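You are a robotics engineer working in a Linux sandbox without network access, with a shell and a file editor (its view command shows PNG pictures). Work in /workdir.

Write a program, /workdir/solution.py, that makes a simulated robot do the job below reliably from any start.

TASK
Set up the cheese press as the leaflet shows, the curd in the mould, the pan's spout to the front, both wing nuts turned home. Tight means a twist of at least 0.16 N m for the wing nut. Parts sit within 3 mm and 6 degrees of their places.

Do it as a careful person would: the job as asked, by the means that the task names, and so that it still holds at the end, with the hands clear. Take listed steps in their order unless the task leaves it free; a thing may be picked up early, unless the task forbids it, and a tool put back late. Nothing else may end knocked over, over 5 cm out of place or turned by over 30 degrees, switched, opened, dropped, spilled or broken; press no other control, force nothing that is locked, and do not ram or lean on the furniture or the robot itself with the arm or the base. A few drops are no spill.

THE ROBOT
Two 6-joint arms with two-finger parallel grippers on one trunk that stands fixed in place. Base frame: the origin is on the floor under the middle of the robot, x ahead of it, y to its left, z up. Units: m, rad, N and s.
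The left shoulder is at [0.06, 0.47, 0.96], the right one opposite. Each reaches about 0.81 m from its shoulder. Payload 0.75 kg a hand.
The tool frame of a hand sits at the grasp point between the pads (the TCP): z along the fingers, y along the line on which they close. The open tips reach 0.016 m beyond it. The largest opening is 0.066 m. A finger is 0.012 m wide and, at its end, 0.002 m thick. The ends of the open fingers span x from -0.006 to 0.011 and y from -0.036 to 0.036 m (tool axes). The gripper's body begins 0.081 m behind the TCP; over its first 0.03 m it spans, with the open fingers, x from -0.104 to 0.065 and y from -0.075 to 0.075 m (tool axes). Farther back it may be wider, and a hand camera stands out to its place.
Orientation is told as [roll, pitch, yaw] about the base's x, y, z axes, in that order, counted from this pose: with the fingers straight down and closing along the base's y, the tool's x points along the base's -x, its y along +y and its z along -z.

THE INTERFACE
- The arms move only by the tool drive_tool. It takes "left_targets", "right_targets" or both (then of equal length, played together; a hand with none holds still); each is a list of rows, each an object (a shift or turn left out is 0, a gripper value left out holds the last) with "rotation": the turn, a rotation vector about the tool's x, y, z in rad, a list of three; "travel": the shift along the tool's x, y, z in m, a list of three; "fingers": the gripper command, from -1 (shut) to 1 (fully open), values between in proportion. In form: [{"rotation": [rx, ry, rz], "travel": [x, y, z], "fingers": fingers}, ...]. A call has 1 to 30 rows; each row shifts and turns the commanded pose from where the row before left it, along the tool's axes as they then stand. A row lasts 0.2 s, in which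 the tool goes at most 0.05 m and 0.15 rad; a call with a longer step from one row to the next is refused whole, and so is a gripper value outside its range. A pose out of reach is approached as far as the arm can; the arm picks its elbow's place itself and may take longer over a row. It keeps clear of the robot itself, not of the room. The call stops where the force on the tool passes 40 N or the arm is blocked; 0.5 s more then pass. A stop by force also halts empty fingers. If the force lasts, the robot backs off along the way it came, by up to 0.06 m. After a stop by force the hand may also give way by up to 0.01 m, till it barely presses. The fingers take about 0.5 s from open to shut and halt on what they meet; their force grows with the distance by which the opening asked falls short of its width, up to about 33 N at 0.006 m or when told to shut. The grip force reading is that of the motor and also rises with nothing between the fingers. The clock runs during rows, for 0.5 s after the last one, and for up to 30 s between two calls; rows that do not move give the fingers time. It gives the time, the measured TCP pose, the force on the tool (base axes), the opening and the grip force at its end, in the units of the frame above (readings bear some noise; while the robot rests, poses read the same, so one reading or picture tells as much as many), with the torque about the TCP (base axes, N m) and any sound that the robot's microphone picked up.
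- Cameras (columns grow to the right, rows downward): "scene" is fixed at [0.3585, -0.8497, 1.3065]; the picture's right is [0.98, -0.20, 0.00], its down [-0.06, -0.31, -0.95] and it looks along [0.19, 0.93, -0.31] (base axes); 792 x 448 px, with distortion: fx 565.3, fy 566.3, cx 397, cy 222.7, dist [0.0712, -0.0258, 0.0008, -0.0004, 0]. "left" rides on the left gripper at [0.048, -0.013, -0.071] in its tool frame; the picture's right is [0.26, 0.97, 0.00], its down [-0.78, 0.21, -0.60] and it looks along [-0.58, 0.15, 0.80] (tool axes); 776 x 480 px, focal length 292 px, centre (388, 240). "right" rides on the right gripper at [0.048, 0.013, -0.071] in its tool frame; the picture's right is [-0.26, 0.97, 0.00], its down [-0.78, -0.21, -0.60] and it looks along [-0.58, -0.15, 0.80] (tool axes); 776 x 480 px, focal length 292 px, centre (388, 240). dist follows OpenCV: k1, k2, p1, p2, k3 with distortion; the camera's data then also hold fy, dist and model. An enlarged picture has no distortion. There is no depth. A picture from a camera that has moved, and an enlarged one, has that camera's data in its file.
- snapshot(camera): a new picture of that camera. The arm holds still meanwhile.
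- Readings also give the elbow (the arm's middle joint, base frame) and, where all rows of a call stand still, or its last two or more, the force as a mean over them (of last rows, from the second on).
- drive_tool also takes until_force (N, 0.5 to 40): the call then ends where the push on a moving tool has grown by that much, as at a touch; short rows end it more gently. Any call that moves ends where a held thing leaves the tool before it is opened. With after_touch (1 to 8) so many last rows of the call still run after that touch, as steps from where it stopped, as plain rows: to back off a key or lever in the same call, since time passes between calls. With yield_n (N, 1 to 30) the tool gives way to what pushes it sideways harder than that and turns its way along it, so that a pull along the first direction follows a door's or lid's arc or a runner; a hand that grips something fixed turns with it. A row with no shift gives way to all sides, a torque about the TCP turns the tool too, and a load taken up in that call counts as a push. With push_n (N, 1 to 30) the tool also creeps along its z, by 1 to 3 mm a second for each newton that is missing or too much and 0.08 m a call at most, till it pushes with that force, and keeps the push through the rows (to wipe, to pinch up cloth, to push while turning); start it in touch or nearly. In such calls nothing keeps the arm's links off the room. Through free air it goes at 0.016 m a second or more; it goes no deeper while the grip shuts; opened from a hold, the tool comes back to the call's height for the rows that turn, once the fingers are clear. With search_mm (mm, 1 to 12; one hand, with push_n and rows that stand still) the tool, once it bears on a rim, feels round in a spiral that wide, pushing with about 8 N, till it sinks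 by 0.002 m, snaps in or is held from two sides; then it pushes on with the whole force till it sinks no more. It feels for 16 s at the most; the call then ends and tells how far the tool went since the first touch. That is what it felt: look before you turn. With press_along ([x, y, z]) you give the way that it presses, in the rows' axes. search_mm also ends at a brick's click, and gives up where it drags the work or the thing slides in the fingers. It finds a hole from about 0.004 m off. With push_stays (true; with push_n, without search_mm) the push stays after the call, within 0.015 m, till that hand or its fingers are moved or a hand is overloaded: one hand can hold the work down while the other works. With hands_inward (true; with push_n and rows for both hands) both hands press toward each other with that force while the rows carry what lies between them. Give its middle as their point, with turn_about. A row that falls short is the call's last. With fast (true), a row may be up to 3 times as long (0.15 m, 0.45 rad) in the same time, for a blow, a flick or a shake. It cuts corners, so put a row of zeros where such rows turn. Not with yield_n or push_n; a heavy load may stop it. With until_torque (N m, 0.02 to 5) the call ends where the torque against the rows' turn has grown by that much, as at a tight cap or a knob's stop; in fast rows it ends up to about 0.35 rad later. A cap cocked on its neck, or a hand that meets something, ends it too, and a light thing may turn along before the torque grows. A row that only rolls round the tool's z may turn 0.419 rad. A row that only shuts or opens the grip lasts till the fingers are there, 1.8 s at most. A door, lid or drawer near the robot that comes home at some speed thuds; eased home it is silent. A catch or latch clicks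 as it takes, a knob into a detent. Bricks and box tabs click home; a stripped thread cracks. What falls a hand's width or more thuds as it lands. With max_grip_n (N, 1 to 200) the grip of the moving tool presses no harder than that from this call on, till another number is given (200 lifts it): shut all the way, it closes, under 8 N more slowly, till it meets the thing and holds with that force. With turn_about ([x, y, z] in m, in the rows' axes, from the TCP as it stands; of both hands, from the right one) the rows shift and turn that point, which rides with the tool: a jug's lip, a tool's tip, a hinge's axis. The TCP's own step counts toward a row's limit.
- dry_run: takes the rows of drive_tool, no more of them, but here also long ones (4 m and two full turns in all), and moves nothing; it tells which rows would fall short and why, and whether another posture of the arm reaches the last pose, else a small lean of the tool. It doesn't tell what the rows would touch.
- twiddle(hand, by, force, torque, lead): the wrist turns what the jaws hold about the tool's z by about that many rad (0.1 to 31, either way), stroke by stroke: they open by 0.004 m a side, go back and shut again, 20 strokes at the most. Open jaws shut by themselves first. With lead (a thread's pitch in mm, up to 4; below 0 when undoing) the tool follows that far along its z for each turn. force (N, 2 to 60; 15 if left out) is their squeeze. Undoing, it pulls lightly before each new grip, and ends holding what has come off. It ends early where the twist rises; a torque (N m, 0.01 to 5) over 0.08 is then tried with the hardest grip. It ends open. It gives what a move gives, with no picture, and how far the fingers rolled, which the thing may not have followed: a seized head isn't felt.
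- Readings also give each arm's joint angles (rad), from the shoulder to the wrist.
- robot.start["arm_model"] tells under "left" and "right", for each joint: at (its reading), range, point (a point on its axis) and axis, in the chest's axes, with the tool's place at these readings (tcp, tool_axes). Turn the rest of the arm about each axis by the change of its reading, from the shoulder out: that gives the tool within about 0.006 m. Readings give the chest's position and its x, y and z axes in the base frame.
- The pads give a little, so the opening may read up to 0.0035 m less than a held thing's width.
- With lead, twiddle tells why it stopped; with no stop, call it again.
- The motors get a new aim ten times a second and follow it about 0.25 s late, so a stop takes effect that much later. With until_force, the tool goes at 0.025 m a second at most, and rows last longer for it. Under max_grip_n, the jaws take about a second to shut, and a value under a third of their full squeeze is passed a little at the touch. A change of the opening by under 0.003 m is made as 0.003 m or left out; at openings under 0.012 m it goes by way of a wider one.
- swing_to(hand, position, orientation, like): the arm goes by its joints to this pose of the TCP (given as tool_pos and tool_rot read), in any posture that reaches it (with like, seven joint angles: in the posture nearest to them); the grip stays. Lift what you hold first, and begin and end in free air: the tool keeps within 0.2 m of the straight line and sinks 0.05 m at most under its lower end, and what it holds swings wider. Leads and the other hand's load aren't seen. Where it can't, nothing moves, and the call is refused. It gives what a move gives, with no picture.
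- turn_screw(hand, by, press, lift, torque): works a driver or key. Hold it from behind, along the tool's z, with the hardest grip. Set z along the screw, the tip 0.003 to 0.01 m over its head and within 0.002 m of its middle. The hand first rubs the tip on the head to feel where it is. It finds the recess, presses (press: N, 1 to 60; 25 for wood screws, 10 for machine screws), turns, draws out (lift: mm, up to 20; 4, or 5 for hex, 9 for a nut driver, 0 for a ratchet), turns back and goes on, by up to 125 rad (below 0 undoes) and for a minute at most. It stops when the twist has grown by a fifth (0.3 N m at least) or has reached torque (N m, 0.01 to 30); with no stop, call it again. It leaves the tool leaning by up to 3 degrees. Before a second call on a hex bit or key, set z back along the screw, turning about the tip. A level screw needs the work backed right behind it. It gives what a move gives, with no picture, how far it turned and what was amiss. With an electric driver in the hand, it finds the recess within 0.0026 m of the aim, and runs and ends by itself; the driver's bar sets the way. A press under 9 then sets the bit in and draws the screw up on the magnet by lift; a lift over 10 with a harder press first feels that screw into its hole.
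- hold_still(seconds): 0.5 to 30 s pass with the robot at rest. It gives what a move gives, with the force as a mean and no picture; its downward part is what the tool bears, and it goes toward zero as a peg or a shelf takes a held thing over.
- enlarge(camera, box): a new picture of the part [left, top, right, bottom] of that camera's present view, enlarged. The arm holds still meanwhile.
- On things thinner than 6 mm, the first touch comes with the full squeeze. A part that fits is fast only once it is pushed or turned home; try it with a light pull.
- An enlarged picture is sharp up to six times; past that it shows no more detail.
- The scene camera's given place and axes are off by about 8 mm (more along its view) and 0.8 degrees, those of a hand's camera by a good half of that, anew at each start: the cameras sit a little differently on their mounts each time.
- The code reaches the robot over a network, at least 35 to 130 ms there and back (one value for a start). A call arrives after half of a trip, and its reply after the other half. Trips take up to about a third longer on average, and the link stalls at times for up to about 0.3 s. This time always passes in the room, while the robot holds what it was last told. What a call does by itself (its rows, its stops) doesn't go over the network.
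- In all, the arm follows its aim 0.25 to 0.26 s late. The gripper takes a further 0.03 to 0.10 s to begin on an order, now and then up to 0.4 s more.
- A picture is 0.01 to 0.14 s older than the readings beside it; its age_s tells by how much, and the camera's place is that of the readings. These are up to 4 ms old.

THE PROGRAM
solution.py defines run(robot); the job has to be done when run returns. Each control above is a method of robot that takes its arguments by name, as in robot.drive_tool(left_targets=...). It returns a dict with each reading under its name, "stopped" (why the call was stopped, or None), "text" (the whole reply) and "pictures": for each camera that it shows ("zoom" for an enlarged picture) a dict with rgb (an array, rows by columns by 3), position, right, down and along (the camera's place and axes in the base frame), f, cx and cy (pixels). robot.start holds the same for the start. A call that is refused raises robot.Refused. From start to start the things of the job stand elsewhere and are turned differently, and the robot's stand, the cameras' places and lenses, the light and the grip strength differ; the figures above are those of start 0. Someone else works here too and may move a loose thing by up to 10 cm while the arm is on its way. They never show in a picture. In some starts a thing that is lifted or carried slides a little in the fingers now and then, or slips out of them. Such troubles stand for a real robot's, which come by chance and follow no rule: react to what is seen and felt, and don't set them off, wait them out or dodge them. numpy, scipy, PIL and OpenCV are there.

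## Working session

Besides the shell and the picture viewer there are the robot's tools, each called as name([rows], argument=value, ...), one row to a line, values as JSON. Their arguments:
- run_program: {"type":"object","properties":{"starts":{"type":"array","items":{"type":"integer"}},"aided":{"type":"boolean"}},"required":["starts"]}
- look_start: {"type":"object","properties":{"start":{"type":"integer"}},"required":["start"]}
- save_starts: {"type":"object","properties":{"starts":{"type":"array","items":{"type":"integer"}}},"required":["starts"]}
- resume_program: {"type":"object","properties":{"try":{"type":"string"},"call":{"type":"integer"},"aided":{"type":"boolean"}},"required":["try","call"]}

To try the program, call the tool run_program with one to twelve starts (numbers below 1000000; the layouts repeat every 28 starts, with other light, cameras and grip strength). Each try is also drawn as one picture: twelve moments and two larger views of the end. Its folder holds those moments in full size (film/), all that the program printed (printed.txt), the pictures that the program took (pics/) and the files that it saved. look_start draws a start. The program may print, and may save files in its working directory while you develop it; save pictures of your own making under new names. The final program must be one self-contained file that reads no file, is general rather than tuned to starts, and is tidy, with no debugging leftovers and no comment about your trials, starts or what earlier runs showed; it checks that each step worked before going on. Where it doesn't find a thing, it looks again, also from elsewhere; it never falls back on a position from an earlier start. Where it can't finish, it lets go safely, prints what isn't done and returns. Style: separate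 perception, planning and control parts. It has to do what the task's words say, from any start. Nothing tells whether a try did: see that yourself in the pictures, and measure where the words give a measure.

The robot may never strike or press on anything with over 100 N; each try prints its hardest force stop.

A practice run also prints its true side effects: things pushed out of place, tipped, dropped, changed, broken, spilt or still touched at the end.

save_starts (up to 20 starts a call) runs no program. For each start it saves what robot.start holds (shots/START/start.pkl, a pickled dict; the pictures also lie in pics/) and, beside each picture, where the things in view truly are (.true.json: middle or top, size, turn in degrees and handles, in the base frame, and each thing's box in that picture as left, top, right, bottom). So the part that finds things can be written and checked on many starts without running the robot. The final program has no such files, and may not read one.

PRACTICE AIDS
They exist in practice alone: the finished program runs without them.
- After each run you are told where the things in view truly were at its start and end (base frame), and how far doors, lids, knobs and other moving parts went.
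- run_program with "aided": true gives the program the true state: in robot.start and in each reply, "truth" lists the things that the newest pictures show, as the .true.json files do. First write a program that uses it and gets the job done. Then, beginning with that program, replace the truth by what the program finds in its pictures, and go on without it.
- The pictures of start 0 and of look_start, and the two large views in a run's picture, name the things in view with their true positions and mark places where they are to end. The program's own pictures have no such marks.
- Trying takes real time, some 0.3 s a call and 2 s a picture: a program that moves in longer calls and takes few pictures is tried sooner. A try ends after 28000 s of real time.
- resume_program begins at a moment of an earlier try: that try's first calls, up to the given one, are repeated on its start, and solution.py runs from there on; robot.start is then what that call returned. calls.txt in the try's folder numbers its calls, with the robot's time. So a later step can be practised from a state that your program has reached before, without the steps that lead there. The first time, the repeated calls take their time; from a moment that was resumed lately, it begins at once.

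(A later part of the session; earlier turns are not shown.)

```bash
cd /workdir; cat src/m_control.py src/n_skills.py
```

```text
# ======================================================================================
# CONTROL
# ======================================================================================

class Stopped(Trouble):
    """The robot ended a move early."""


class Arm:
    """One arm with its calibration. Postures are true joint angles: readings plus offsets."""

    FRICTION = np.array([2.8, 2.2, 7.8, 0.8, 2.0, 1.8]) * 1e-3
    FRICTION_BY_LOAD = np.array([0, 0.67, 0, 0.3, 0.7, 0])
    FINGERS_DOWN = turn(Y, math.pi)

    def __init__(self, robot, side):
        self.robot, self.side = robot, side
        self.mirror = np.array([-1, 1, 1, -1, 1, -1] if side == "left" else [1] * 6)
        self.shoulder = np.array(robot.start["chest position"]) + [0.06, -0.47 * self.mirror[0], 0]
        self.offsets, self.mount = np.zeros(6), CAMERA_MOUNT[side]
        self.trim, self.load, self.is_shut = np.zeros(6), None, False
        self.note(robot.start)
        self.forget_aim()

    def forget_aim(self):
        """The motors' aim is tracked from step to step; it is trusted for some calls after an absolute move."""
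        self.aim, self.trusted_calls = self.reading, 0

    def note(self, reply):
        tool = shift(reply[f"{self.side}_tool_pos"]) @ self.FINGERS_DOWN
        tool[:3, :3] = Rotation.from_euler("xyz", reply[f"{self.side}_tool_rot"]).as_matrix() @ tool[:3, :3]
        coarse = np.delete(reply[f"{self.side}_joint angles"], 2) * self.mirror
        fine = joint_angles(self.shoulder, tool)
        self.reading = fine if np.all(abs(fine - coarse) < 0.01) else coarse
        self.opening = reply[f"{self.side}_width"]
        self.force = np.array(reply[f"{self.side}_force"])
        self.moment = np.array(reply[f"{self.side}_moment"])

    @property
    def q(self):
        return self.reading + self.offsets

    @property
    def tool(self):
        return tool_pose(self.shoulder, self.q)

    @property
    def bodies(self):
        _, fore, _, tool = link_poses(self.shoulder, self.q)
        return [(hand_shape(self.opening), tool), (FOREARM_BODY, fore)]

    def posture(self, tool):
        return joint_angles(self.shoulder, tool)

    def sag(self, q):
        """How far gravity pulls each joint from its aim."""
        upper, fore, wrist, tool = link_poses(self.shoulder, q)
        hand, arm = tool[..., :3, 2], fore[..., :3, 2]
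        levers = [0 * hand, 2.5 * hand + 8.3 * arm + 15.3 * upper[..., :3, :3] @ unit(UPPER_ARM),
                  1.1 * hand + 8.7 * arm, 9.8 * hand, 3.8 * hand, -1.7 * tool[..., :3, 0]]
        axes = [0 * hand, upper[..., :3, 1], upper[..., :3, 1], arm, wrist[..., :3, 1], hand]
        return 1e-3 * np.stack([(np.cross(lever, -Z) * axis).sum(-1) for lever, axis in zip(levers, axes)], -1)

    def swing(self, q):
        """An absolute move through free air, after which the motors' aim is known."""
        aim = q - self.offsets - self.sag(q)
        tool = tool_pose(self.shoulder, aim)
        turned = Rotation.from_matrix((tool @ self.FINGERS_DOWN)[:3, :3]).as_euler("xyz")
        with contextlib.suppress(self.robot.Refused):
            self.note(self.robot.swing_to(hand=self.side, position=place_of(tool).tolist(), orientation=turned.tolist(),
                                          like=np.insert(aim * self.mirror, 2, 0).tolist()))
            self.aim, self.trusted_calls = aim, 30

    def anchor(self):
        if self.trusted_calls <= 0:
            self.swing(self.q)

    def drive(self, rows, **options):
        try:
            reply = self.robot.drive_tool(**{f"{self.side}_targets": rows}, **options)
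        except self.robot.Refused as refusal:
            raise Trouble(f"a move was refused: {refusal}") from refusal
        self.note(reply)
        self.trusted_calls -= 1
        return reply

    def paced(self, path, speed):
        """Postures along a path, one for each row, easing in and out."""
        tools = tool_pose(self.shoulder, path)
        steps = difference(tools[:-1], tools[1:])
        rows = np.maximum(norm(steps[:, :3], axis=1) / (0.2 * speed), norm(steps[:, 3:], axis=1) / min(0.28, 1.4 * speed))
        rows = np.r_[0, np.cumsum(np.maximum(rows, abs(np.diff(path, axis=0)).max(1) / 0.3) + 1e-9)]
        count = math.ceil(rows[-1]) + (2 if rows[-1] > 1 else 0)
        pace = np.minimum(np.minimum(np.arange(1, count + 1) / 2, np.arange(count, 0, -1) / 3), 1)
        marks = np.cumsum(pace) / pace.sum() * rows[-1]
        return np.stack([np.interp(marks, rows, column) for column in path.T], 1)

    def aims(self, postures):
        """The aims that take the arm through postures: each joint is led by its sag and its friction."""
        last, way, ways = self.q, np.zeros(6), []
        for q in postures:
            moving = abs(q - last) > 7e-4
            way, last = np.where(moving, np.sign(q - last), way), np.where(moving, q, last)
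            ways.append(way)
        sag = self.sag(postures)
        return postures - self.offsets - sag + self.trim + np.array(ways) * (self.FRICTION + self.FRICTION_BY_LOAD * abs(sag))

    def send(self, aims, fingers=None, **options):
        """Plays joint aims as rows; raises Stopped where the robot ends them early."""
        for first in range(0, len(aims), 30):
            chunk = np.concatenate([[self.aim], aims[first:first + 30]])
            tools = tool_pose(self.shoulder, chunk)
            steps = difference(tools[:-1], tools[1:])
            rows = [{"travel": step[:3].tolist(), "rotation": step[3:].tolist()} for step in steps]
            if fingers is not None:
                rows[0]["fingers"] = float(np.clip(2 * fingers / FULL_OPENING - 1, -1, 1))
            if norm(steps[:, :3], axis=1).max() > 0.049 or norm(steps[:, 3:], axis=1).max() > 0.149:
                options["fast"] = True
            reply, self.aim = self.drive(rows, **options), chunk[-1]
            if reply["stopped"] or "out of reach" in reply["text"]:
                self.forget_aim()
                raise Stopped(f"the {self.side} arm was stopped: {reply['stopped'] or 'out of reach'}")

    def follow(self, legs, speed, rest=0, **options):
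        """Goes along chains of postures, slowing down between them, and rests for some rows."""
        if np.isnan(np.concatenate(legs)).any():
            raise Trouble(f"the {self.side} arm does not reach there")
        starts = [self.q] + [leg[-1] for leg in legs]
        aims = self.aims(np.concatenate([self.paced(np.r_[[start], leg], speed) for start, leg in zip(starts, legs)]))
        self.send(np.concatenate([aims, aims[-1:].repeat(rest, 0)]), **options)

    def go(self, postures, speed=0.26):
        """Goes from posture to posture by even turns of the joints."""
        self.anchor()
        self.trim = np.zeros(6)
        self.follow([np.linspace(a, b, 12)[1:] for a, b in itertools.pairwise([self.q, *postures])], speed, rest=1)

    def glide(self, tool, speed=0.08):
        """Moves the tool along a straight line."""
        step = difference(self.tool, tool)
        shares = np.linspace(0, 1, 2 + int(norm(step[:3]) / 0.01 + norm(step[3:]) / 0.05))[1:]
        path = self.posture(self.tool @ nudge(shares[:, None] * step))
        if not abs(np.diff(np.r_[[self.q], path], axis=0)).max() < 0.6:
            raise Trouble(f"the {self.side} arm does not reach there")
        self.follow([path], speed, rest=1)

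    def settle(self, tool, tolerance=0.8 * MM):
        """Glides to a pose in free air and makes up for what the arm falls short; its height matters least."""
        for _ in range(4):
            self.glide(tool)
            self.trim += 0.4 * (self.posture(tool) - self.q).clip(-0.008, 0.008)
            if norm((place_of(self.tool) - place_of(tool)) * [1, 1, 0.6]) < tolerance:
                break

    def feel_down(self):
        """Feels round in a spiral until the held thing sinks, and presses it on down."""
        lower = self.aim + self.posture(shift(-MM * Z) @ self.tool) - self.q
        down = unit(difference(*tool_pose(self.shoulder, np.array([self.aim, lower])))[:3])
        self.drive([{"travel": [0, 0, 0]}] * 3, push_n=3, search_mm=5, press_along=down.tolist())
        self.forget_aim()
        self.anchor()

    def relax(self):
        """Stops pulling or pushing."""
        self.send((self.reading - self.sag(self.q))[None].repeat(2, 0))

    def open(self, opening):
        self.load, self.is_shut = None, False
        self.send(self.aim[None], opening)

    def shut(self, force=200, rest=0):
        self.is_shut = True
        self.send(self.aim[None].repeat(1 + rest, 0), 0, max_grip_n=force)

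    def grips(self, width):
        """Whether the opening is that of a thing so wide, which may give a little."""
        return max(0.25 * MM, 0.85 * width - 4 * MM) < self.opening < width + 5 * MM

    def snapshot(self):
        return Shot(self.robot.snapshot(camera=self.side)["pictures"][self.side], self)

    def close_up(self, points, margin=1.15):
        """An enlarged picture round the given points."""
        pixels = blank_view(self.tool @ self.mount).project(points)[0].clip(0, PICTURE_SIZE)
        size = PICTURE_SIZE * np.clip((np.ptp(pixels, axis=0) / PICTURE_SIZE).max() * margin + 0.04, 1 / 6, 1)
        corner = ((pixels.min(0) + pixels.max(0) - size) / 2).clip(0, PICTURE_SIZE - size)
        window = np.r_[corner, corner + size].round().astype(int).tolist()
        return Shot(self.robot.enlarge(camera=self.side, box=window)["pictures"]["zoom"], self)


# ---- Skills -----------------------------------------------------------------------------

class Lost(Trouble):
    """A thing is not where it was thought to be."""

    def __init__(self, thing):
        super().__init__(f"the {thing.kind.name} was lost from sight")
        self.thing = thing


class Worker:
    """Both arms and what they know."""

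    LOOKOUTS = np.array([[0.29, 0.34, 0.75, 0.74, 1.63, 1.43], [0.7, -0.11, 1.35, 0.41, 1.23, 2.07],
                         [-0.31, 0.15, 1.0, 0.23, 1.41, 2.77], [-0.34, -0.53, 1.69, 0.67, 1.55, 1.22],
                         [0.75, -0.15, 1.2, 0, 1.95, 0], [1.14, -0.03, 1.29, -0.7, 1.4, -2.69],
                         [0.77, 0.13, 1.08, -0.45, 1.31, -2.56], [0.22, 0.3, 0.82, -0.93, 1.91, -2.85]])

    def __init__(self, robot):
        self.arms = [Arm(robot, "right"), Arm(robot, "left")]
        self.world, self.lost = None, []

    # Getting about

    def other(self, arm):
        return self.arms[1 - self.arms.index(arm)]

    def room(self, arm=None):
        """What is in the way of an arm: the other arm and all things but its own load."""
        others = [self.other(arm)] if arm else [holder for holder in self.arms if holder.load]
        return Room(self.world, self.arms, [arm.load.thing] if arm and arm.load else [],
                    [body for other in others for body in other.bodies])

    def go(self, arm, goal):
        if np.isnan(goal).any():
            raise Trouble(f"the {arm.side} arm does not reach there")
        if abs(arm.q - goal).max() > 0.03:
            arm.go(plan_path(self.room(arm), arm, goal))

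    def park(self, arm):
        self.go(arm, PARKED * arm.mirror)

    def travel(self, arm, goal, opening=None):
        """Clears the other arm away and goes to a posture, with the fingers as narrow as may be."""
        if not self.other(arm).load:
            self.park(self.other(arm))
        if opening and opening < arm.opening - 3 * MM:
            if self.room(arm).crowding(arm, arm.q, travel_probe(opening)) > 1:
                self.park(arm)
            arm.open(opening)
        self.go(arm, goal)
        if opening and opening > arm.opening + 3 * MM:
            arm.open(opening)

    def look_at(self, points, direction, distance):
        arm, posture = plan_view(self.room(), self.arms, points, direction, distance)
        self.travel(arm, posture, FULL_OPENING)
        return arm.close_up(points)

    # Finding things

    def look_round(self):
        """Pictures of the whole workplace from high above it."""
        shots = []
        for arm in self.arms:
            for posture in self.LOOKOUTS * arm.mirror:
                if self.world and self.world.backdrop is not None:
                    self.travel(arm, posture, FULL_OPENING)
                else:
                    arm.go([posture])
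                shots.append(arm.snapshot())
            arm.go([PARKED * arm.mirror])
        return shots

    def look_over(self, point):
        """Pictures of the surroundings of a point from three sides."""
        ring = [*point[:2], self.world.height + 0.04] + 0.1 * turn(Z, circle(8))[:, :3, 0]
        return [self.look_at(ring, np.array(direction), 0.24) for direction in ([-0.6, 0, 1], [0, -0.5, 1], [0, 0.5, 1])]

    def find(self, world, kind, survey, near=None):
        """A thing of a kind that a world lacks, or None; a doubtful find gets a close look."""
        for thing, support in search(world, survey, kind, near):
            if support < SURE and world.backdrop is not None:
                with contextlib.suppress(NoWay):
                    shots = [self.look_at(thing.corners, np.array([-0.4, side, 1]), 0.14) for side in (-0.4, 0.4)]
                    thing.pose, support = fit_pose(shots, *thing.body, doubt(5, 2, 5, 10), narrowing(8), others=world.bodies())
            if support > SEEN + 0.05:
                return Thing(kind, levelled(thing.pose) if kind in (BASE, BOARD) else thing.pose)
        return None

    def add(self, kind, survey):
        """Adds one more thing to the world; if need be it looks round again."""
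        world = self.world
        thing = self.find(world, kind, survey) or self.find(world, kind, Survey(self.look_round(), world.height))
        if not thing:
            raise Trouble(f"no {kind.name} to be seen")
        world.things.append(thing)

    def get_to_know(self):
        """Calibrates the arms and finds all things."""
        for arm in self.arms:
            arm.swing(np.r_[arm.q[0], arm.q[1] - 0.3, arm.q[2:4], 1.9, arm.q[5]])
        shots = self.look_round()
        for arm in self.arms:
            calibrate_camera(arm, [shot for shot in shots if shot.arm is arm])
        for shot in shots:
            shot.calibrate()
        height, _ = calibrate_joints(self.arms, shots)
        self.world, survey = World(height), Survey(shots, height)
        for kind in (BOARD, BOARD, BASE):
            self.add(kind, survey)
        self.world.chart_fixtures(survey)
        self.world.chart_counter(survey)
        for kind in (GRID, FOLLOWER, PAN, CURD, BAR, MOULD, NUT, NUT, PUSHER, WASHER, WASHER, SPRING, SPRING):
            self.add(kind, survey)
        self.world.chart_counter(survey)

    def find_again(self, thing):
        """Looks for a loose thing near its last place, then everywhere; for the tall press only from high above."""
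        world = self.world
        if thing.kind is BASE:
            if search_press(world, Survey(self.look_round(), world.height)):
                return
        else:
            for near in (thing.centre, None):
                shots = self.look_round() if near is None else self.look_over(near)
                found = self.find(world.without(thing), thing.kind, Survey(shots, world.height), near)
                if found:
                    thing.pose = found.pose
                    return
        raise Trouble(f"the {thing.kind.name} is nowhere to be seen")

    def find_front(self):
        """Turns the base's frame so that its lettered side is toward -y."""
        base, scores = self.world.base, {}
        for side in sorted((-1, 1), key=lambda side: side * base.pose[0, 1]):
            face = carry(base.pose, [(x, side * 0.081, 0.014) for x in np.linspace(-0.1, 0.1, 9)])
            with contextlib.suppress(NoWay):
                shot = self.look_at(np.r_[face, face + 0.03 * Z], side * base.pose[:3, 1] + 0.8 * Z, 0.2)
                if not measure_press(self.world, [shot], doubt(4, 1, 0, 2), 8):
                    raise Lost(base)
                scores[side] = lettering(shot, base, side)
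                if not 2.5 < scores[side] < 8:
                    break
        if not scores:
            raise NoWay("no place to look at the base from")
        side = max(scores, key=scores.get)
        if (side > 0) == (scores[side] > 2.5):
            base.pose = base.pose @ turn(Z, math.pi)

    # Taking and putting down

    def sight(self, arm, thing, spread, reach, earlier=()):
        """Measures a thing before the hand; a seated part goes with the whole press."""
        shots = [*earlier, arm.close_up(thing.corners, 1.6)]
        if thing in self.world.stack:
            if not measure_press(self.world, shots, doubt(1.5, 0.7, 0, 0.8), min(reach, 5)):
                raise Lost(self.world.base)
        elif not measure_thing(self.world, shots, thing, spread, reach):
            raise Lost(thing)

    def side_view(self, arm, thing, tool, opening):
        """A picture of a thing from beside a tool pose, if the hand gets there."""
        posture = plan_side_step(self.room(arm), arm, tool, opening)
        if posture is not None:
            with contextlib.suppress(NoWay):
                self.travel(arm, posture, opening)
                return [arm.close_up(thing.corners, 1.6)]
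        return []

    def grasp(self, thing, visit):
        """Grips a thing, unless it lies so differently that the plan has to be made anew.

        Finger tips that graze the ground stick to it, so they are lined up a little higher.
        """
        arm, grip, planned = visit.arm, visit.grip, thing.corners
        squared = HOME if visit.spot.giver else invert(thing.pose) @ visit.spot.pose

        def tool(back=0.0):
            return thing.pose @ squared @ grip.tool @ shift(-back * Z)

        earlier = self.side_view(arm, thing, tool(APPROACH), grip.opening) if thing.kind is SPRING else []
        self.travel(arm, arm.posture(tool(APPROACH)), grip.opening)
        self.sight(arm, thing, doubt(4, 1.5, 4, 8), 10, earlier)
        if norm(thing.corners - planned, axis=1).max() > 0.012:
            return False
        arm.glide(tool(0.018))
        self.sight(arm, thing, doubt(1, 0.7, 2, 3), 3)
        grazing = Room(self.world, [], [thing]).distance(carry(tool(), hand_probe(grip.opening).points)).min() < 2 * MM
        arm.settle(shift(grazing * 2.5 * MM * Z) @ tool(), 1.2 * MM)
        if grazing:
            arm.glide(tool())
        if grazing or thing.kind is CURD:
            arm.shut(GENTLE_GRIP, rest=5)
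        if thing.kind is not CURD:
            arm.shut()
        if not arm.grips(grip.width):
            self.let_go(arm, grip.opening)
            raise Lost(thing)
        turned, unturned = [shift(-carry(held, place_of(grip.tool))[1] * Y) @ held
                            for held in invert(arm.tool) @ thing.pose @ np.array([squared, HOME])]
        arm.load = Load(thing, turned, grip.width, *[] if np.allclose(squared, HOME) else [unturned, 1])
        return True

    def take(self, thing, visit):
        arm = visit.arm
        if self.grasp(thing, visit):
            giver = self.other(arm)
            if giver.load:
                self.let_go(giver, giver.load.width + FINGER_PLAY)
                self.park(giver)
            arm.glide(shift(visit.spot.rise * Z) @ arm.tool)
            self.check_load(arm)

    def check_load(self, arm, shot=None):
        """Measures how the held thing sits in the fingers; a spring can only be felt."""
        load, thing = arm.load, arm.load.thing
        thing.pose = arm.tool @ load.pose
        if not arm.grips(load.width):
            raise Lost(thing)
        around = [part.body for part in self.world.stack if part is not thing]
        if thing.kind is not SPRING and not measure_load((shot or arm.close_up(thing.corners)).behind(*around), load):
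            raise Lost(thing)
        thing.pose = arm.tool @ load.pose

    def let_go(self, arm, opening):
        arm.open(opening)
        arm.glide(arm.tool @ shift(-APPROACH * Z))

    def put_down(self, visit):
        arm, load = visit.arm, visit.arm.load
        thing, pose = load.thing, visit.spot.pose @ visit.grip.tool @ load.pose
        self.travel(arm, arm.posture(shift(visit.spot.rise * Z) @ pose @ invert(load.pose)))
        if thing not in self.lost:
            self.check_load(arm)
        arm.settle(shift(6 * MM * Z) @ pose @ invert(load.pose), 1.5 * MM)
        arm.glide(shift(-0.5 * MM * Z) @ pose @ invert(load.pose), 0.03)
        thing.pose = pose
        self.let_go(arm, visit.grip.opening)
        self.sight(arm, thing, doubt(3, 1, 4, 6), 8)

    def hand_over(self, giving, taking):
        giver, load = giving.arm, giving.arm.load
        giver.load = Load(load.thing, invert(giving.grip.tool), load.width)
        self.travel(giver, giver.posture(giving.spot.pose @ giving.grip.tool))
        self.check_load(giver)
        self.take(load.thing, taking)

    def bring(self, thing, goals, rise=0.03):
        """Takes a thing, by way of other places if need be; returns the visit that puts it at a goal."""
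        for _ in range(12):
            sunk = 0.5 * MM - Room(self.world, [], [thing]).distance(thing.corners).min()
            thing.pose = shift(np.clip(sunk, 0, 3 * MM) * Z) @ thing.pose
            try:
                visits = plan_transfer(self.world, self.arms, thing, goals, rise)
            except NoWay:
                for arm in self.arms:
                    if arm.load:
                        self.shed(arm)
                raise
            if not visits[0].arm.load:
                self.take(thing, visits[0])
            elif visits[0].spot in goals:
                return visits[0]
            elif visits[0].spot.giver:
                self.hand_over(*visits[:2])
            else:
                self.put_down(visits[0])
                rise = 0.03
        raise Trouble(f"the {thing.kind.name} could not be taken")

    def set_aside(self, thing, keep_out=()):
        spots = stagings(self.world, thing, keep_out)
        self.put_down(self.bring(thing, [Spot(spot.pose, cost=spot.cost, final=True) for spot in spots[:300]]))

    def shed(self, arm):
        """Lays down a thing that is held too crookedly for any plan, and lets it tip into a pose of its own."""
        thing, held = arm.load.thing, shift(-place_of(arm.load.pose)) @ arm.load.pose
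        spots = stagings(self.world, thing, rests=[*leaning(0, np.arange(-30, 61, 30) * DEG) @ held])
        goals = [Spot(shift(2 * MM * Z) @ spot.pose, cost=spot.cost, final=True) for spot in spots[:400]]
        self.put_down(plan_transfer(self.world, self.arms, thing, goals)[0])
        raise Lost(thing)

    # Moving the base

    def drag(self, pull):
        arm, world = pull.arm, self.world
        self.travel(arm, arm.posture(world.base.pose @ pull.grip @ shift(-APPROACH * Z)), ROD_OPENING)
        if not measure_press(world, [arm.snapshot()], doubt(4, 1, 0, 2), 8):
            raise Lost(world.base)
        arm.settle(world.base.pose @ pull.grip, 1.5 * MM)
        arm.shut()
        start = arm.tool
        arm.glide(shift(pull.travel + DRAG_LAG * unit(pull.travel)) @ start, 0.04)
        arm.relax()
        world.move_press(dragged(world.base.pose, pull.rod, (place_of(arm.tool) - place_of(start))[None] * [1, 1, 0])[0, -1])
        self.let_go(arm, ROD_OPENING)
        if not measure_press(world, [arm.snapshot()], doubt(4, 1, 0, 5), 14):
            raise Lost(world.base)

    def place_base(self):
        """Clears the way and slides the base to where the arms can work on it."""
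        world = self.world
        for _ in range(3):
            goal = plan_workplace(world, self.arms)
            if misplacement(world.base.pose, goal) < 0.012:
                return
            way = swept_by_base(world.base.pose, goal)
            for thing in world.things:
                if thing.kind not in (BASE, BOARD) and min(Placed(*body).distance(thing.corners).min() for body in way) < 0:
                    self.set_aside(thing, way)
            for _ in range(12):
                if misplacement(world.base.pose, goal) < 0.012:
                    return
                pull = plan_pull(world, self.arms, goal)
                if not pull:
                    break
                self.drag(pull)

    # Seating a part

    def look_into_press(self, *parts):
        """Measures the press and some of its parts from above."""
        world = self.world
        top = (parts or world.stack[-1:])[0].corners * [1, 1, 0] + max(other.corners[:, 2].max() for other in world.press[1:]) * Z
        shot = self.look_at(np.r_[top, carry(world.base.pose, PLINTH.corners * [0.7, 0.7, 0] + 0.028 * Z)], Z, 0.24)
        if not measure_press(world, [shot], doubt(2, 0.7, 0, 1), 8):
            raise Lost(world.base)
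        for part in parts:
            measure_thing(world, [shot], part, doubt(2.5, 0, 0, 0), 7, FAINT)
        return shot

    def slide(self, part, move, overshoot=0 * Z):
        """Grips a seated part and moves it on its seat."""
        visit = plan_transfer(self.world, self.arms, part, [Spot(move @ part.pose, 0, final=True)], 0)[0]
        arm, before = visit.arm, part.pose
        if self.grasp(part, visit):
            goal = move @ before @ invert(visit.spot.pose) @ arm.tool
            arm.glide(shift(overshoot) @ goal, 0.02)
            arm.settle(goal)
            self.let_go(arm, visit.grip.opening)
            part.pose = move @ before

    def align(self, step):
        """Sees to it that a seated part is in the middle of the press, with its spout or tab as on the leaflet."""
        world, part = self.world, self.world.seated[step]
        for _ in range(4):
            shot = self.look_into_press(part, *world.press[3:4])
            if part.kind.period:
                part.pose = best_heading([shot], *part.body, circle(240), world.hiding([shot], [part]))
            seat = world.base.pose @ step.seat
            off = difference(seat, part.pose) * [1, 1, 0, 0, 0, part.kind.period > 0]
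            if norm(off[:2]) < 2 * MM and abs(off[5]) < 3.5 * DEG:
                return
            if abs(off[5]) > 30 * DEG:
                break
            self.slide(part, seat @ invert(seat @ nudge(off)))
        del world.seated[step]
        raise Trouble(f"the {step.kind.name} does not sit right")

    def centre_curd(self):
        """Pushes the curd to the middle with the mould, which has a little play."""
        world = self.world
        curd, mould = world.part(CURD), world.part(MOULD)
        for _ in range(3):
            self.look_into_press(mould, curd)
            places = np.array([place_of(part.pose) for part in (world.base, mould, curd)]) * [1, 1, 0]
            if cdist(places, places).max() < 2.4 * MM:
                return
            off = places[2] - places[:2]
            self.slide(mould, shift(places[0] - places[1]), -6 * MM * unit(off.sum(0)) * (norm(off, axis=1).max() > 1.5 * MM))
            curd.pose = shift(-0.6 * off[0]) @ curd.pose

    def fit(self, step):
        world, seat = self.world, step.place(self.world)
        for attempt in itertools.count():
            if step in world.seated:
                break
            if attempt == 4:
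                raise Trouble(f"the {step.kind.name} keeps sliding in the fingers")
            thing = min((thing for thing in world.all(step.kind) if thing not in world.press),
                        key=lambda thing: norm(thing.centre - place_of(seat)) - any(
                            arm.load and arm.load.thing is thing for arm in self.arms))
            above = place_of(seat)[2] + (step.entry + 16 - step.height) * MM - thing.corners[:, 2].min()
            on_guide = norm((thing.centre - carry(seat, step.kind.shape.centre))[:2]) < 0.02
            rise = 0.03 if not on_guide else 0 if step.kind is BAR else max(0.03, above)
            Insertion(self, step, self.bring(thing, step.goals(seat), rise)).run()
        if step.kind in (PAN, GRID, PUSHER):
            self.align(step)
        elif step.kind is CURD:
            self.centre_curd()

    def turn_home(self, step):
        Turning(self, step).run()

    # Mishaps

    def recover(self):
        """Gets the hands free and finds what was lost."""
        for arm in self.arms:
            thing = arm.load and arm.load.thing
            if thing and not arm.grips(arm.load.width):
                self.lost += [thing] * (thing not in self.lost)
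                arm.open(arm.load.width + FINGER_PLAY)
            elif arm.is_shut and (not thing or thing in self.world.stack):
                arm.open(arm.opening + FINGER_PLAY if thing else FULL_OPENING)
            elif thing and self.lost:
                self.set_aside(thing)
        while self.lost:
            self.find_again(self.lost[-1])
            self.lost.pop()

    def persist(self, task, *arguments):
        """Does a task; after a mishap it sorts things out and tries again, as long as there is hope."""
        patience = 12
        while True:
            try:
                self.recover()
                return task(*arguments)
            except Trouble as trouble:
                if isinstance(trouble, Lost) and trouble.thing not in self.lost:
                    self.lost.append(trouble.thing)
                patience -= 2 if isinstance(trouble, (Lost, Stopped)) else 3
                if patience <= 0:
                    raise

    def withdraw(self):
        """Lays down what is still held and draws both arms back."""
        self.lost = []
        for arm in self.arms:
            with contextlib.suppress(Trouble):
                self.recover()
                if arm.load:
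                    self.persist(self.set_aside, arm.load.thing)
        for arm in self.arms:
            with contextlib.suppress(Trouble):
                if self.world and self.world.backdrop is not None:
                    self.park(arm)
```

```bash
cd /workdir; pkill -f t98.py; cat src/o_insertion.py src/p_turning.py src/z_job.py; cat mk.py; ls exp; cat exp/harness.py 2>/dev/null || cat harness.py
```

```text
class Insertion:
    """Lines a held part up with its guide, lowers it and lets it go. Heights count from the part's seat."""

    def __init__(self, worker, step, visit):
        self.worker, self.world, self.step, self.visit = worker, worker.world, step, visit
        self.arm, self.load, self.part = visit.arm, visit.arm.load, visit.arm.load.thing
        spot = invert(step.place(self.world)) @ visit.spot.pose
        self.release, self.entry = place_of(spot)[2], (step.entry - step.height) * MM
        self.above = self.entry + 16 * MM
        self.on_seat = shift(-self.release * Z) @ spot @ visit.grip.tool @ self.load.pose
        self.planned, self.sightings = self.load.pose, []

    def wanted(self, height):
        return self.step.place(self.world) @ shift(height * Z) @ self.on_seat

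    def tool_at(self, height):
        return self.wanted(height) @ invert(self.load.pose)

    def off_by(self, height):
        return self.part.corners - carry(self.wanted(height), self.part.kind.shape.corners)

    def has_slid(self):
        """Whether the part is held so differently that the hand's place has to be planned anew."""
        change = difference(invert(self.planned), invert(self.load.pose))
        return norm(change[:3]) > 5 * MM or norm(change[3:]) > 8 * DEG

    def look(self, points):
        """Measures the held part; returns a picture of some points, in which the part hides what lies behind it."""
        self.part.pose = self.arm.tool @ self.load.pose
        shot = self.arm.close_up(np.r_[self.part.corners, points])
        self.worker.check_load(self.arm, shot)
        return shot.behind(self.part.body)

    def approach(self):
        """Measures the press from two places, as one picture tells distances poorly, and takes the part over its guide."""
        world, worker, arm = self.world, self.worker, self.arm
        scene, pitches, self.sightings = self.step.landmarks(world), [0], []
        if self.step.on_rod:
            scene = np.r_[scene, *[part.corners[::1 + len(part.corners) // 6] for part in world.stack]]
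            pitches = np.array([-40, -20, 0, 20]) * DEG
        for posture in plan_sightings(worker.room(arm), arm, self.tool_at(self.above), scene, pitches):
            worker.travel(arm, posture)
            self.sightings.append(self.look(scene))
        if not measure_press(world, self.sightings, doubt(1.5, 0.7, 0, 0.8), 8):
            raise Lost(world.base)
        if not self.has_slid():
            worker.travel(arm, arm.posture(self.tool_at(self.above)))

    def sight_guide(self):
        """Measures the guide, above all its place across the view from where the hand now is."""
        world, step, marks = self.world, self.step, self.step.landmarks(self.world)
        shots = [shot for shot in [*self.sightings, self.look(marks)] if shot.shows(marks).mean() > 0.3]
        if shots and step.guide is not BASE:
            measure_thing(world, shots[-2:], world.part(step.guide), doubt(0.7, 0.5, 0, 0), 2)
        elif shots:
            measure_press(world, [*self.sightings, shots[-1]], doubt(1, 0.5, 0, 0.5), 3)

    def line_up(self, aside):
        for _ in range(3):
            self.arm.settle(shift(aside) @ self.tool_at(self.entry + (7 if self.part.kind is SPRING else 4) * MM))
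            self.sight_guide()
            if norm((self.off_by(self.entry) - aside).mean(0)[:2]) < 0.8 * MM:
                break

    def is_down(self, height):
        off, kind = self.off_by(height), self.part.kind
        return ((off[:, 2].max() if kind is BAR else off[:, 2].mean()) < 4.5 * MM
                and norm(off.mean(0)[:2]) < (9 if kind is SPRING else 7) * MM)

    def is_threaded(self):
        """Whether the bar has both rods in its holes. It is then never lifted, as it could jam and take the press along."""
        return self.part.kind is BAR and self.is_down(self.entry - 8 * MM)

    def sinks(self, height, speed, aside=0 * Z):
        if self.off_by(height)[:, 2].max() > MM:
            self.arm.glide(shift(aside) @ self.tool_at(height if height > MM else -0.5 * MM), speed)
            self.worker.check_load(self.arm)
        return self.is_down(height)

    def feels_way(self, height):
        self.arm.feel_down()
        self.worker.check_load(self.arm)
        return self.is_down(height)

    def slide_down(self):
        """Takes the threaded bar down in short steps, which keep it level."""
        for _ in range(5):
            height = max(self.off_by(0)[:, 2].mean() - 0.025, self.release)
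            if not self.sinks(height, 0.03) and self.off_by(height)[:, 2].mean() > 8 * MM:
                self.feels_way(height)
            if height == self.release:
                break

    def goes_in(self, aside):
        """Lowers the part onto its guide; if it bears on a rod's end, the hand feels round for the hole.

        A part that leaves the fingers on the way counts as let go.
        """
        depth = max(self.entry - (9 if self.part.kind is BAR else 11) * MM, self.release)
        try:
            if not self.is_threaded():
                self.line_up(aside)
                if not (self.sinks(depth, 0.02, aside) or self.step.on_rod and not self.has_slid() and self.feels_way(depth)):
                    return False
            if self.part.kind is not BAR:
                return self.sinks(self.release, 0.04)
            self.slide_down()
            return True
        except Trouble:
            self.part.pose = self.arm.tool @ self.load.pose
            return self.is_threaded() or not self.arm.grips(self.load.width)

    def draw_out(self):
        if self.part.kind is BAR:
            with contextlib.suppress(Trouble):
                self.arm.glide(self.tool_at(self.off_by(0)[:, 2].max()), 0.02)
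                self.part.pose = self.arm.tool @ self.load.pose
        self.arm.glide(shift(max(0, self.above - self.off_by(0)[:, 2].min()) * Z) @ self.arm.tool, 0.04)

    def lower(self):
        """Tries the guide's middle twice, then places round it; false if the part has slid in the fingers.

        Feeling round on a rod in vain may drag the press along, so it is then measured anew.
        """
        if self.is_threaded():
            return self.goes_in(0 * Z)
        for attempt, bearing in enumerate(CHANCE.uniform(0, 2 * math.pi) + 2 * math.pi / 3 * np.arange(5)):
            if attempt == 0 or self.step.on_rod:
                self.approach()
            if self.has_slid():
                return False
            if self.goes_in((3.5 if self.step.on_rod else 1.5) * MM * turn(Z, bearing)[:3, 0] * (attempt > 1)):
                return True
            self.draw_out()
            if self.has_slid():
                return False
            if attempt == 1 and self.part.kind is SPRING:
                break
        self.worker.set_aside(self.part)
        raise Trouble(f"the {self.part.kind.name} does not go in")

    def sits_right(self, seat):
        """The bar rocks on the pusher, so the height of what it carries is left open."""
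        off, kind = difference(seat, self.part.pose), self.part.kind
        return (norm(off[:2]) < (8 if kind is CURD else 4.5) * MM and norm(off[3:5]) < (8 if self.step.on_rod else 5) * DEG
                and abs(off[2]) < (13 if kind in (SPRING, WASHER) else 4.5) * MM)

    def check_seat(self):
        """Looks at the part that was let go, and in case of doubt also from elsewhere."""
        part, seat = self.part, self.wanted(0)
        scene = np.r_[part.corners, part.corners + min(self.entry, 0.025) * Z]
        for sides in ((), (-0.6, 0.6)):
            shots = [self.worker.look_at(scene, np.array([-0.5, side, 1]), 0.16) for side in sides]
            part.pose = seat
            seen = measure_on_guide(self.world, shots or [self.arm.close_up(scene, 1.3)], part, self.entry)
            if seen and self.sits_right(seat):
                part.pose = seat @ nudge(difference(seat, part.pose) * [1, 1, 0, 0, 0, 1])
                if self.visit.spot.final:
                    self.world.seated[self.step] = part
                return
        raise Trouble(f"the {part.kind.name} does not sit right") if seen else Lost(part)

    def run(self):
        """Seats the part, unless it has slid in the fingers."""
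        if self.lower():
            self.part.pose = self.wanted(0)
            self.worker.let_go(self.arm, self.visit.grip.opening)
            self.check_seat()


class Turning:
    """Turns a nut on its rod with a leaning hand, which grips it by the hub or by the wing tips, whichever is at hand."""

    LOW = 0.222
    SNUG, TIGHT = 0.14, 0.3

    def __init__(self, worker, step):
        self.worker, self.world, self.step = worker, worker.world, step
        self.nut, self.strokes = worker.world.seated[step], None

    @property
    def height(self):
        return difference(self.world.base.pose, self.nut.pose)[2]

    def plan(self, wings=None):
        arms = self.worker.arms
        return plan_strokes(Room(self.world, arms, [self.nut]), arms, self.step.place(self.world), wings)

    def watch(self):
        if not measure_nut(self.world, self.strokes.arm.close_up(self.nut.corners, 1.8), self.nut):
            raise Lost(self.world.base)

    def reach(self, strokes):
        """Puts an open hand round the nut."""
        self.leave()
        self.strokes, arm = strokes, strokes.arm

        def tool():
            return stroke_tools(place_of(self.nut.pose) + WING_HEIGHT * Z, strokes.middle - 15 * DEG, strokes.lean)

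        self.worker.travel(arm, arm.posture(tool() @ shift(-APPROACH * Z)), STROKE_OPENING)
        self.watch()
        arm.glide(tool())
        self.watch()
        self.face()

    def leave(self):
        if self.strokes:
            self.worker.let_go(self.strokes.arm, STROKE_OPENING)

    def swing(self, point, bearing, speed, **options):
        """Takes the hand round the rod to a bearing."""
        arm = self.strokes.arm
        now = bearing + wrap(heading(arm.tool, 1) - math.pi / 2 - bearing)
        tools = stroke_tools(point, np.linspace(now, bearing, 12)[1:], self.strokes.lean)
        arm.follow([arm.posture(tools)], speed, **options)

    def face(self):
        """Goes to where the next stroke begins, and measures the nut."""
        self.swing(*self.strokes.grip(self.nut.pose)[:2], 0.2, rest=1)
        self.watch()

    def stroke(self, most, likely, speed, torque):
        """Turns the nut clockwise until it resists with a torque; returns how far it went, and how far it should have."""
        arm, nut, before = self.strokes.arm, self.nut, heading(self.nut.pose)
        point, first, width = self.strokes.grip(nut.pose)
        sweep = min(most, max(first - self.strokes.last, 15 * DEG))
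        arm.settle(stroke_tools(point, first, self.strokes.lean), 1.2 * MM)
        arm.shut()
        if not arm.grips(width):
            raise Trouble("the nut was not gripped")
        start = heading(arm.tool, 1)
        with contextlib.suppress(Stopped):
            self.swing(point, first - sweep, speed, rest=2, until_torque=torque)
        turned = min(wrap(start - heading(arm.tool, 1)), likely)
        nut.pose = nut.pose @ turn(Z, -turned) @ shift(-PITCH * turned / (2 * math.pi) * Z)
        arm.open(STROKE_OPENING)
        arm.anchor()
        self.face()
        return wrap(before - heading(nut.pose)), sweep

    def run_down(self):
        """Turns the nut until it resists low on the rod."""
        for _ in range(45):
            turned, sweep = self.stroke(math.pi, math.pi, 0.06, self.SNUG)
            if turned < sweep - 10 * DEG and self.height < self.LOW:
                return
        raise Trouble("the nut does not run down")

    def by_wings(self):
        return self.strokes.grip(self.nut.pose)[2] > NUT_HUB

    def tighten(self):
        """Whether the nut withstands two hard twists in a row.

        The strokes are too short for the wing tips to slip off; round the hub the fingers slip until one meets a wing.
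        """
        if not self.by_wings():
            with contextlib.suppress(NoWay):
                self.reach(self.plan(heading(self.nut.pose)))
        firm = 0
        for _ in range(8):
            turned, _ = self.stroke((9 if self.by_wings() else 45) * DEG, 5 * DEG, 0.03, self.TIGHT)
            firm = firm + 1 if abs(turned) < 4 * DEG else 0
            if firm == 2:
                return True
        return False

    def run(self):
        self.worker.look_into_press()
        off = (place_of(self.step.place(self.world)) - place_of(self.nut.pose)) * [1, 1, 0]
        self.nut.pose = shift(off) @ self.nut.pose
        for _ in range(4):
            self.reach(self.plan())
            self.run_down()
            if self.tighten():
                return self.leave()
        raise Trouble("the nut does not get tight")


# ======================================================================================
# THE JOB
# ======================================================================================

def run(robot):
    worker = Worker(robot)
    tasks = [("find the parts", worker.get_to_know),
             ("find the front of the base", worker.find_front),
             ("slide the base within reach", worker.place_base),
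             *[(f"fit the {step.kind.name}", worker.fit, step) for step in STEPS],
             *[("turn a wing nut home", worker.turn_home, step) for step in STEPS if step.kind is NUT]]
    try:
        while tasks:
            worker.persist(*tasks[0][1:])
            tasks.pop(0)
    except Exception as reason:
        print(f"Given up, because {reason}. Not done: {', '.join(task[0] for task in tasks)}.")
    else:
        print("The press is set up and both wing nuts are tight.")
    worker.withdraw()
"""mk.py final | full | exp/x.py s1 s2 ... | exp/x.py RUN:call"""
import sys, glob, pickle, zlib, base64, os, numpy as np, json, py_compile
src=''.join(open(f).read() for f in sorted(glob.glob('/workdir/src/[a-z]_*.py')))
a=sys.argv[1:]
if a[0]!='final':
    states={}
    if len(a)>1 and ':' in a[1]:
        states=dict(resume=[])
        for x in a[1:]:
            r,c=x.split(':'); lg=pickle.load(open(f'/workdir/runs/{r}/log.pkl','rb')); first=int(open(f'/workdir/runs/{r}/log.txt').readline()[1:].split()[0]); first=first-2 if first>8 else 0
            e=next(e for e in lg if e['n']+first==int(c))
            states['resume'].append((np.r_[e['left_tool_pos'],e['right_tool_pos'],e['time_s']/1000],int(c),pickle.load(open(f'/workdir/runs/{r}/state_{c}.pkl','rb'))))
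    else:
        for s in map(int,a[1:]):
            run=('010' if s<6 else '013' if s<17 else '019')+'_start%d'%s
            h,things,fx,bd,fr,sd=pickle.load(open('/workdir/old/w%d.pkl'%s,'rb')); c=pickle.load(open(f'/workdir/runs/{run}/cal.pkl','rb'))[1]
            key=tuple(pickle.load(open(f'/workdir/shots/{s}/start.pkl','rb'))['pictures']['scene']['position'])
            states[key]=dict(cal=[c['right'],c['left']],h=h,things=things,fx=fx,front=fr,side=sd,bd=np.packbits(bd<0),seated=[])
    src+=open('/workdir/src/tap.txt').read()+"STATES = %r\n"%base64.b64encode(zlib.compress(pickle.dumps(states)))
    src+="TRACE_METHODS = 'get_to_know find_again find_front take put_down drag place_base insert fit set_aside turn_home look_round hand_over centre_curd align slide shed withdraw'.split(); MARKS = ('fit', 'place_base', 'turn_home', 'find_front', 'withdraw')\n"
    src+=open('/workdir/exp/harness.txt').read()
    if a[0]!='full': src+=open(a[0]).read()
open('/workdir/solution.py','w').write(src); py_compile.compile('/workdir/solution.py',doraise=True); print(src.count('\n'),'lines')
cal.txt
e1.py
e10.py
e11.py
e12.py
e2.py
e3.py
e4.py
e5.py
e6.py
e7.py
e8.py
e9.py
f1.py
f2.py
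f3.py
f4.py
g1.py
harness.txtcat: harness.py: No such file or directory
```

```bash
cd /workdir; cat exp/harness.txt; cat src/tap.txt | head -80; python3 mk.py full
```

```text
# ---- dev harness ----
import base64 as _b64, zlib as _zl, sys as _sys, os as _os
KINDS = {k.name: k for k in (BASE, PAN, GRID, MOULD, CURD, FOLLOWER, PUSHER, BAR, SPRING, WASHER, NUT, BOARD)}
TRUE_NAME = {'base': 'press base', 'pan': 'drip pan', 'grid': 'draining grid', 'mould': 'cheese mould', 'curd': 'wrapped curd', 'follower': 'follower disc', 'pusher': 'pusher block', 'bar': 'pressure bar', 'spring': 'press spring', 'washer': 'spring washer', 'nut': 'wing nut'}
class D: robot = None; first = 0; n = 0; depth = 0; t0 = _tm.time(); worker = None; draw = True
def L(*a):
    with open('log.txt', 'a') as f: print('#%d t%.0f r%.0f' % (D.first + len(D.robot.log), D.robot.last.get('time_s', 0), _tm.time() - D.t0), ' ' * D.depth, *a, file=f)
def pack(w):
    W = w.world
    return dict(cal=[(a.offsets, a.mount) for a in w.arms], h=W.height, things=[(t.kind.name, t.pose) for t in W.things], fx=W.fixtures[0][1], front=W.front, side=W.side,
                bd=np.packbits(W.backdrop < 0), seated=[(STEPS.index(s), W.things.index(t)) for s, t in W.seated.items()])
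def unpack(w, d):
    for a, (o, m) in zip(w.arms, d['cal']): a.offsets, a.mount = o, m
    W = w.world = World(d['h']); W.things = [Thing(KINDS[n], T) for n, T in d['things']]; W.fixtures = [(RESTS, d['fx']), (STAKES, d['fx'])]; W.front, W.side = d['front'], d['side']
    W.chart = Chart(*WORKPLACE, Survey.CELL); sh = W.chart.spots.shape[:2]; f = np.unpackbits(d['bd'])[:sh[0] * sh[1]].reshape(sh)
    W.backdrop = (distance_transform_edt(1 - f) - distance_transform_edt(f)) * W.chart.cell
    W.seated = {STEPS[i]: W.things[j] for i, j in d['seated']}
def checkpoint(tag):
    w = D.worker
    if w.world is None or w.world.backdrop is None or any(a.load for a in w.arms): return
    n = D.first + max([0] + [e['n'] for e in D.robot.log if e['name'] in ('drive_tool', 'swing_to')])
    _pk.dump(pack(w), open('state_%d.pkl' % n, 'wb')); L('checkpoint', n, tag)
def _name(shape): return next((k.name for k in KINDS.values() if k.shape is shape), 'press' if isinstance(shape, Shape) else 'fingers')
_fit0, _seek0 = fit_pose, seek_pose
def fit_pose(*a, **k): return _logged(_fit0, *a, **k)
def seek_pose(*a, **k): return _logged(_seek0, *a, **k)
def _logged(_fit, views, shape, pose, spread, reaches, pivot=None, others=()):
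    new, support = _fit(views, shape, pose, spread, reaches, pivot, others)
    caller = _sys._getframe(2).f_code.co_name
    if caller == 'seek_pose': return new, support
    if caller not in ('measure_afresh', 'calibrate_camera'):
        D.n += 1; c = place_of(pivot) if pivot is not None and caller != 'measure_load' else carry(pose, shape.centre)
        L('fit%d' % D.n, caller[8:], _name(shape), 'v%d sup %.2f' % (len(views), support), 'd', (carry(new @ invert(pose), c) - c) * 1e3, (pose[:3, :3] @ difference(pose, new)[3:] / DEG).round(1))
        if D.draw:
            v = views[-1]; im = v.rgb[..., ::-1].copy()
            for u in v.project(visible_edges(v, shape, new, others, None)[0])[0]: cv2.circle(im, (int(u[0] * 16), int(u[1] * 16)), 16, (255, 0, 255), -1, cv2.LINE_AA, 4)
            cv2.putText(im, '%d %s %s %.2f' % (D.n, caller[8:], _name(shape), support), (5, 30), 0, 1, (0, 255, 255), 2)
            cv2.imwrite('fit%03d.jpg' % D.n, im, [cv2.IMWRITE_JPEG_QUALITY, 70])
    return new, support
def _say(x):
    if isinstance(x, Thing): return '%s%s t%d' % (x.kind.name, (x.centre * 1e3).round(), slant(x.pose) / DEG)
    if isinstance(x, Step): return 'step%d:%s' % (STEPS.index(x), x.kind.name)
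    if isinstance(x, Arm): return x.side
    if isinstance(x, Insertion): return '%s %s off %s' % (x.arm.side, x.part.kind.name, (x.off_by(0).mean(0) * 1e3).round(1))
    if isinstance(x, Pull): return '<%s rod %d %s>' % (x.arm.side, x.rod * 1e3, (x.travel[:2] * 1e3).round())
    if isinstance(x, Kind): return x.name
    if isinstance(x, Visit):
        T = x.spot.pose @ x.grip.tool
        return '<%s lean %d az %d at %s c%.1f%s>' % (x.arm.side, math.copysign(180 - slant(T) / DEG, -T[2, 0]), heading(T, 1) / DEG - 90, (place_of(x.spot.pose) * 1e3).round(), x.cost, ' FINAL' if x.spot.final else ' AIR' if x.spot.giver else '')
    if isinstance(x, (list, tuple)) and len(x) < 7: return '[' + ' '.join(map(_say, x)) + ']'
    if isinstance(x, np.ndarray): return '%s y%.0f' % ((place_of(x) * 1e3).round(), heading(x) / DEG) if x.shape == (4, 4) else str(x) if x.size < 7 else ''
    return '%.3g' % x if isinstance(x, (float, int)) else ''
def _traced(f, mark=False):
    def g(*a, **k):
        if mark: checkpoint(f.__name__ + ' ' + ' '.join(map(_say, a)))
        planning = f.__name__.startswith('plan') or f.__name__ == 'lettering'
        if not planning: L(f.__name__, *map(_say, a))
        D.depth += 1; t = _tm.time()
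        try: r = f(*a, **k)
        except Trouble as e: L('!!', f.__name__, type(e).__name__, e); raise
        except Exception: L('!! CRASH', _tb.format_exc()); raise
        finally: D.depth -= 1
        if planning: L(f.__name__, '->', _say(r), '%.0fs' % (_tm.time() - t))
        return r
    return g
for _n in TRACE_METHODS:
    if hasattr(Worker, _n): setattr(Worker, _n, _traced(getattr(Worker, _n), _n in MARKS))
for _n in 'run check_seat'.split(): setattr(Insertion, _n, _traced(getattr(Insertion, _n)))
for _n in 'plan_transfer plan_workplace plan_pull plan_strokes lettering'.split(): globals()[_n] = _traced(globals()[_n])
for _n in 'run_down tighten reach'.split(): setattr(Turning, _n, _traced(getattr(Turning, _n)))
_stroke, _tswing = Turning.stroke, Turning.swing
def _tsw(s, *a, **k):
    try: _tswing(s, *a, **k)
    finally:
        if 'until_torque' in k: D.note = 'w%.1f Mz %.2f %s %s' % (s.strokes.arm.opening * 1e3, s.strokes.arm.moment[2], (D.robot.last.get('stopped') or '')[10:62].replace(' hand): the', ''), D.robot.last.get('sound') or '')
def _st(s, *a):
    kind = 'WING' if s.by_wings() else 'hub'; r = _stroke(s, *a)
    t = min(truth(NUT), key=lambda t: norm(np.array(t['centre']) - s.nut.centre), default=None); b = truth(BASE)
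    L('STROKE', kind, a[-1], '%.0f/%.0f h%.1f y%.0f' % (r[0] / DEG, r[1] / DEG, s.height * 1e3, heading(s.nut.pose) / DEG), t and b and 'TRUE z%.0f y%.0f b%.0f' % ((t['foot_top_z'][0] - b[0]['foot_top_z'][0]) * 1e3, t['yaw'], b[0]['yaw']), D.note)
    return r
Turning.stroke, Turning.swing = _st, _tsw
_settle = Arm.settle
def _s(a, tool, *r):
    n = len(D.robot.log); _settle(a, tool, *r); L('settle', len(D.robot.log) - n, (place_of(a.tool) - place_of(tool)) * 1e3)
Arm.settle = _s
def tpart(thing):
    t = min(truth(thing.kind), key=lambda t: norm(np.array(t['centre']) - thing.centre), default=None); b = truth(BASE)
    if b: D.base = b[0]
    b = getattr(D, 'base', None)
    if not t or not b: return ''
    d = (np.array(t['centre']) - b['centre']) * [1, 1, 0]; x = turn(Z, b['yaw'] * DEG)[:3, 0]
    if thing.kind in (SPRING, WASHER, NUT): d -= x * ROD_X * np.sign(d @ x)
    return 'TRUE (%.0f %.0f) z%.0f t%s y%.0f' % (d[0] * 1e3, d[1] * 1e3, (t['foot_top_z'][0] - b['foot_top_z'][0]) * 1e3, t.get('tilt'), wrap(t['yaw'] - b['yaw'], 180))
_line = Insertion.line_up
def _l(s, aside): _line(s, aside); L('HOVER', (s.off_by(0).mean(0)[:2] * 1e3).round(1), tpart(s.part))
Insertion.line_up = _l
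_feel = Arm.feel_down
def _f(a):
    t, p = D.robot.last['time_s'], place_of(a.tool); _feel(a); L('FEEL %.0fs' % (D.robot.last['time_s'] - t), ((place_of(a.tool) - p) * 1e3).round(1))
Arm.feel_down = _f
_shut = Arm.shut
def _h(a, *r, **k): _shut(a, *r, **k); L('shut -> %.1f' % (a.opening * 1e3), 'F', a.force)
Arm.shut = _h
_winit = Worker.__init__
def _wi(w, robot): _winit(w, robot); D.worker = w
Worker.__init__ = _wi
def truth(kind): return [t for t in getattr(D.robot, 'truth_now', []) if t['name'] == TRUE_NAME[kind.name]]
_final_run = globals().get('run')
def run(robot):
    D.robot = robot = Tap(robot)
    try:
        states = _pk.loads(_zl.decompress(_b64.b64decode(STATES)))
        if 'resume' in states:
            e = robot.start; _, D.first, st = min(states['resume'], key=lambda s: norm(s[0] - np.r_[e['left_tool_pos'], e['right_tool_pos'], e['time_s'] / 1000]))
            w = Worker(robot); unpack(w, st)
            for a in w.arms: a.swing(a.q)
            main(w)
        elif states:
            s = min(states, key=lambda k: norm(np.array(k) - robot.start['pictures']['scene']['position']))
            w = Worker(robot); unpack(w, states[s])
            for a in w.arms:
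                a.swing(np.r_[a.q[0], a.q[1] - 0.3, a.q[2:4], 1.9, a.q[5]]); a.go([PARKED * a.mirror])
            main(w)
        else: _final_run(robot)
    except Exception:
        print(''.join(_tb.format_exc().splitlines(True)[-8:])); L(_tb.format_exc())
    L('end'); robot.save()


# ---- development only ----
import pickle as _pk, time as _tm, traceback as _tb
class Tap:
    def __init__(s, robot):
        s._r = robot; s.start = robot.start; s.Refused = robot.Refused; s.log = []; s.last = robot.start; s.truth = {}; s._see(robot.start)
    def _see(s, r):
        if r.get("truth"): s.truth_now = r["truth"]
    def __getattr__(s, name):
        f = getattr(s._r, name)
        def g(**kw):
            t = _tm.time(); r = f(**kw); s._see(r)
            e = {k: v for k, v in r.items() if k != "pictures"}
            e["pictures"] = {c: {k: v for k, v in p.items() if k != "rgb"} for c, p in r.get("pictures", {}).items()}
            e.update(n=len(s.log) + 1, name=name, kw=kw, real=_tm.time() - t, wall=t); s.log.append(e)
            if "time_s" in r: s.last = r
            return r
        return g
    def save(s): _pk.dump(s.log, open("log.pkl", "wb"))
np.set_printoptions(precision=2, suppress=True, linewidth=200)
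3038 lines
```

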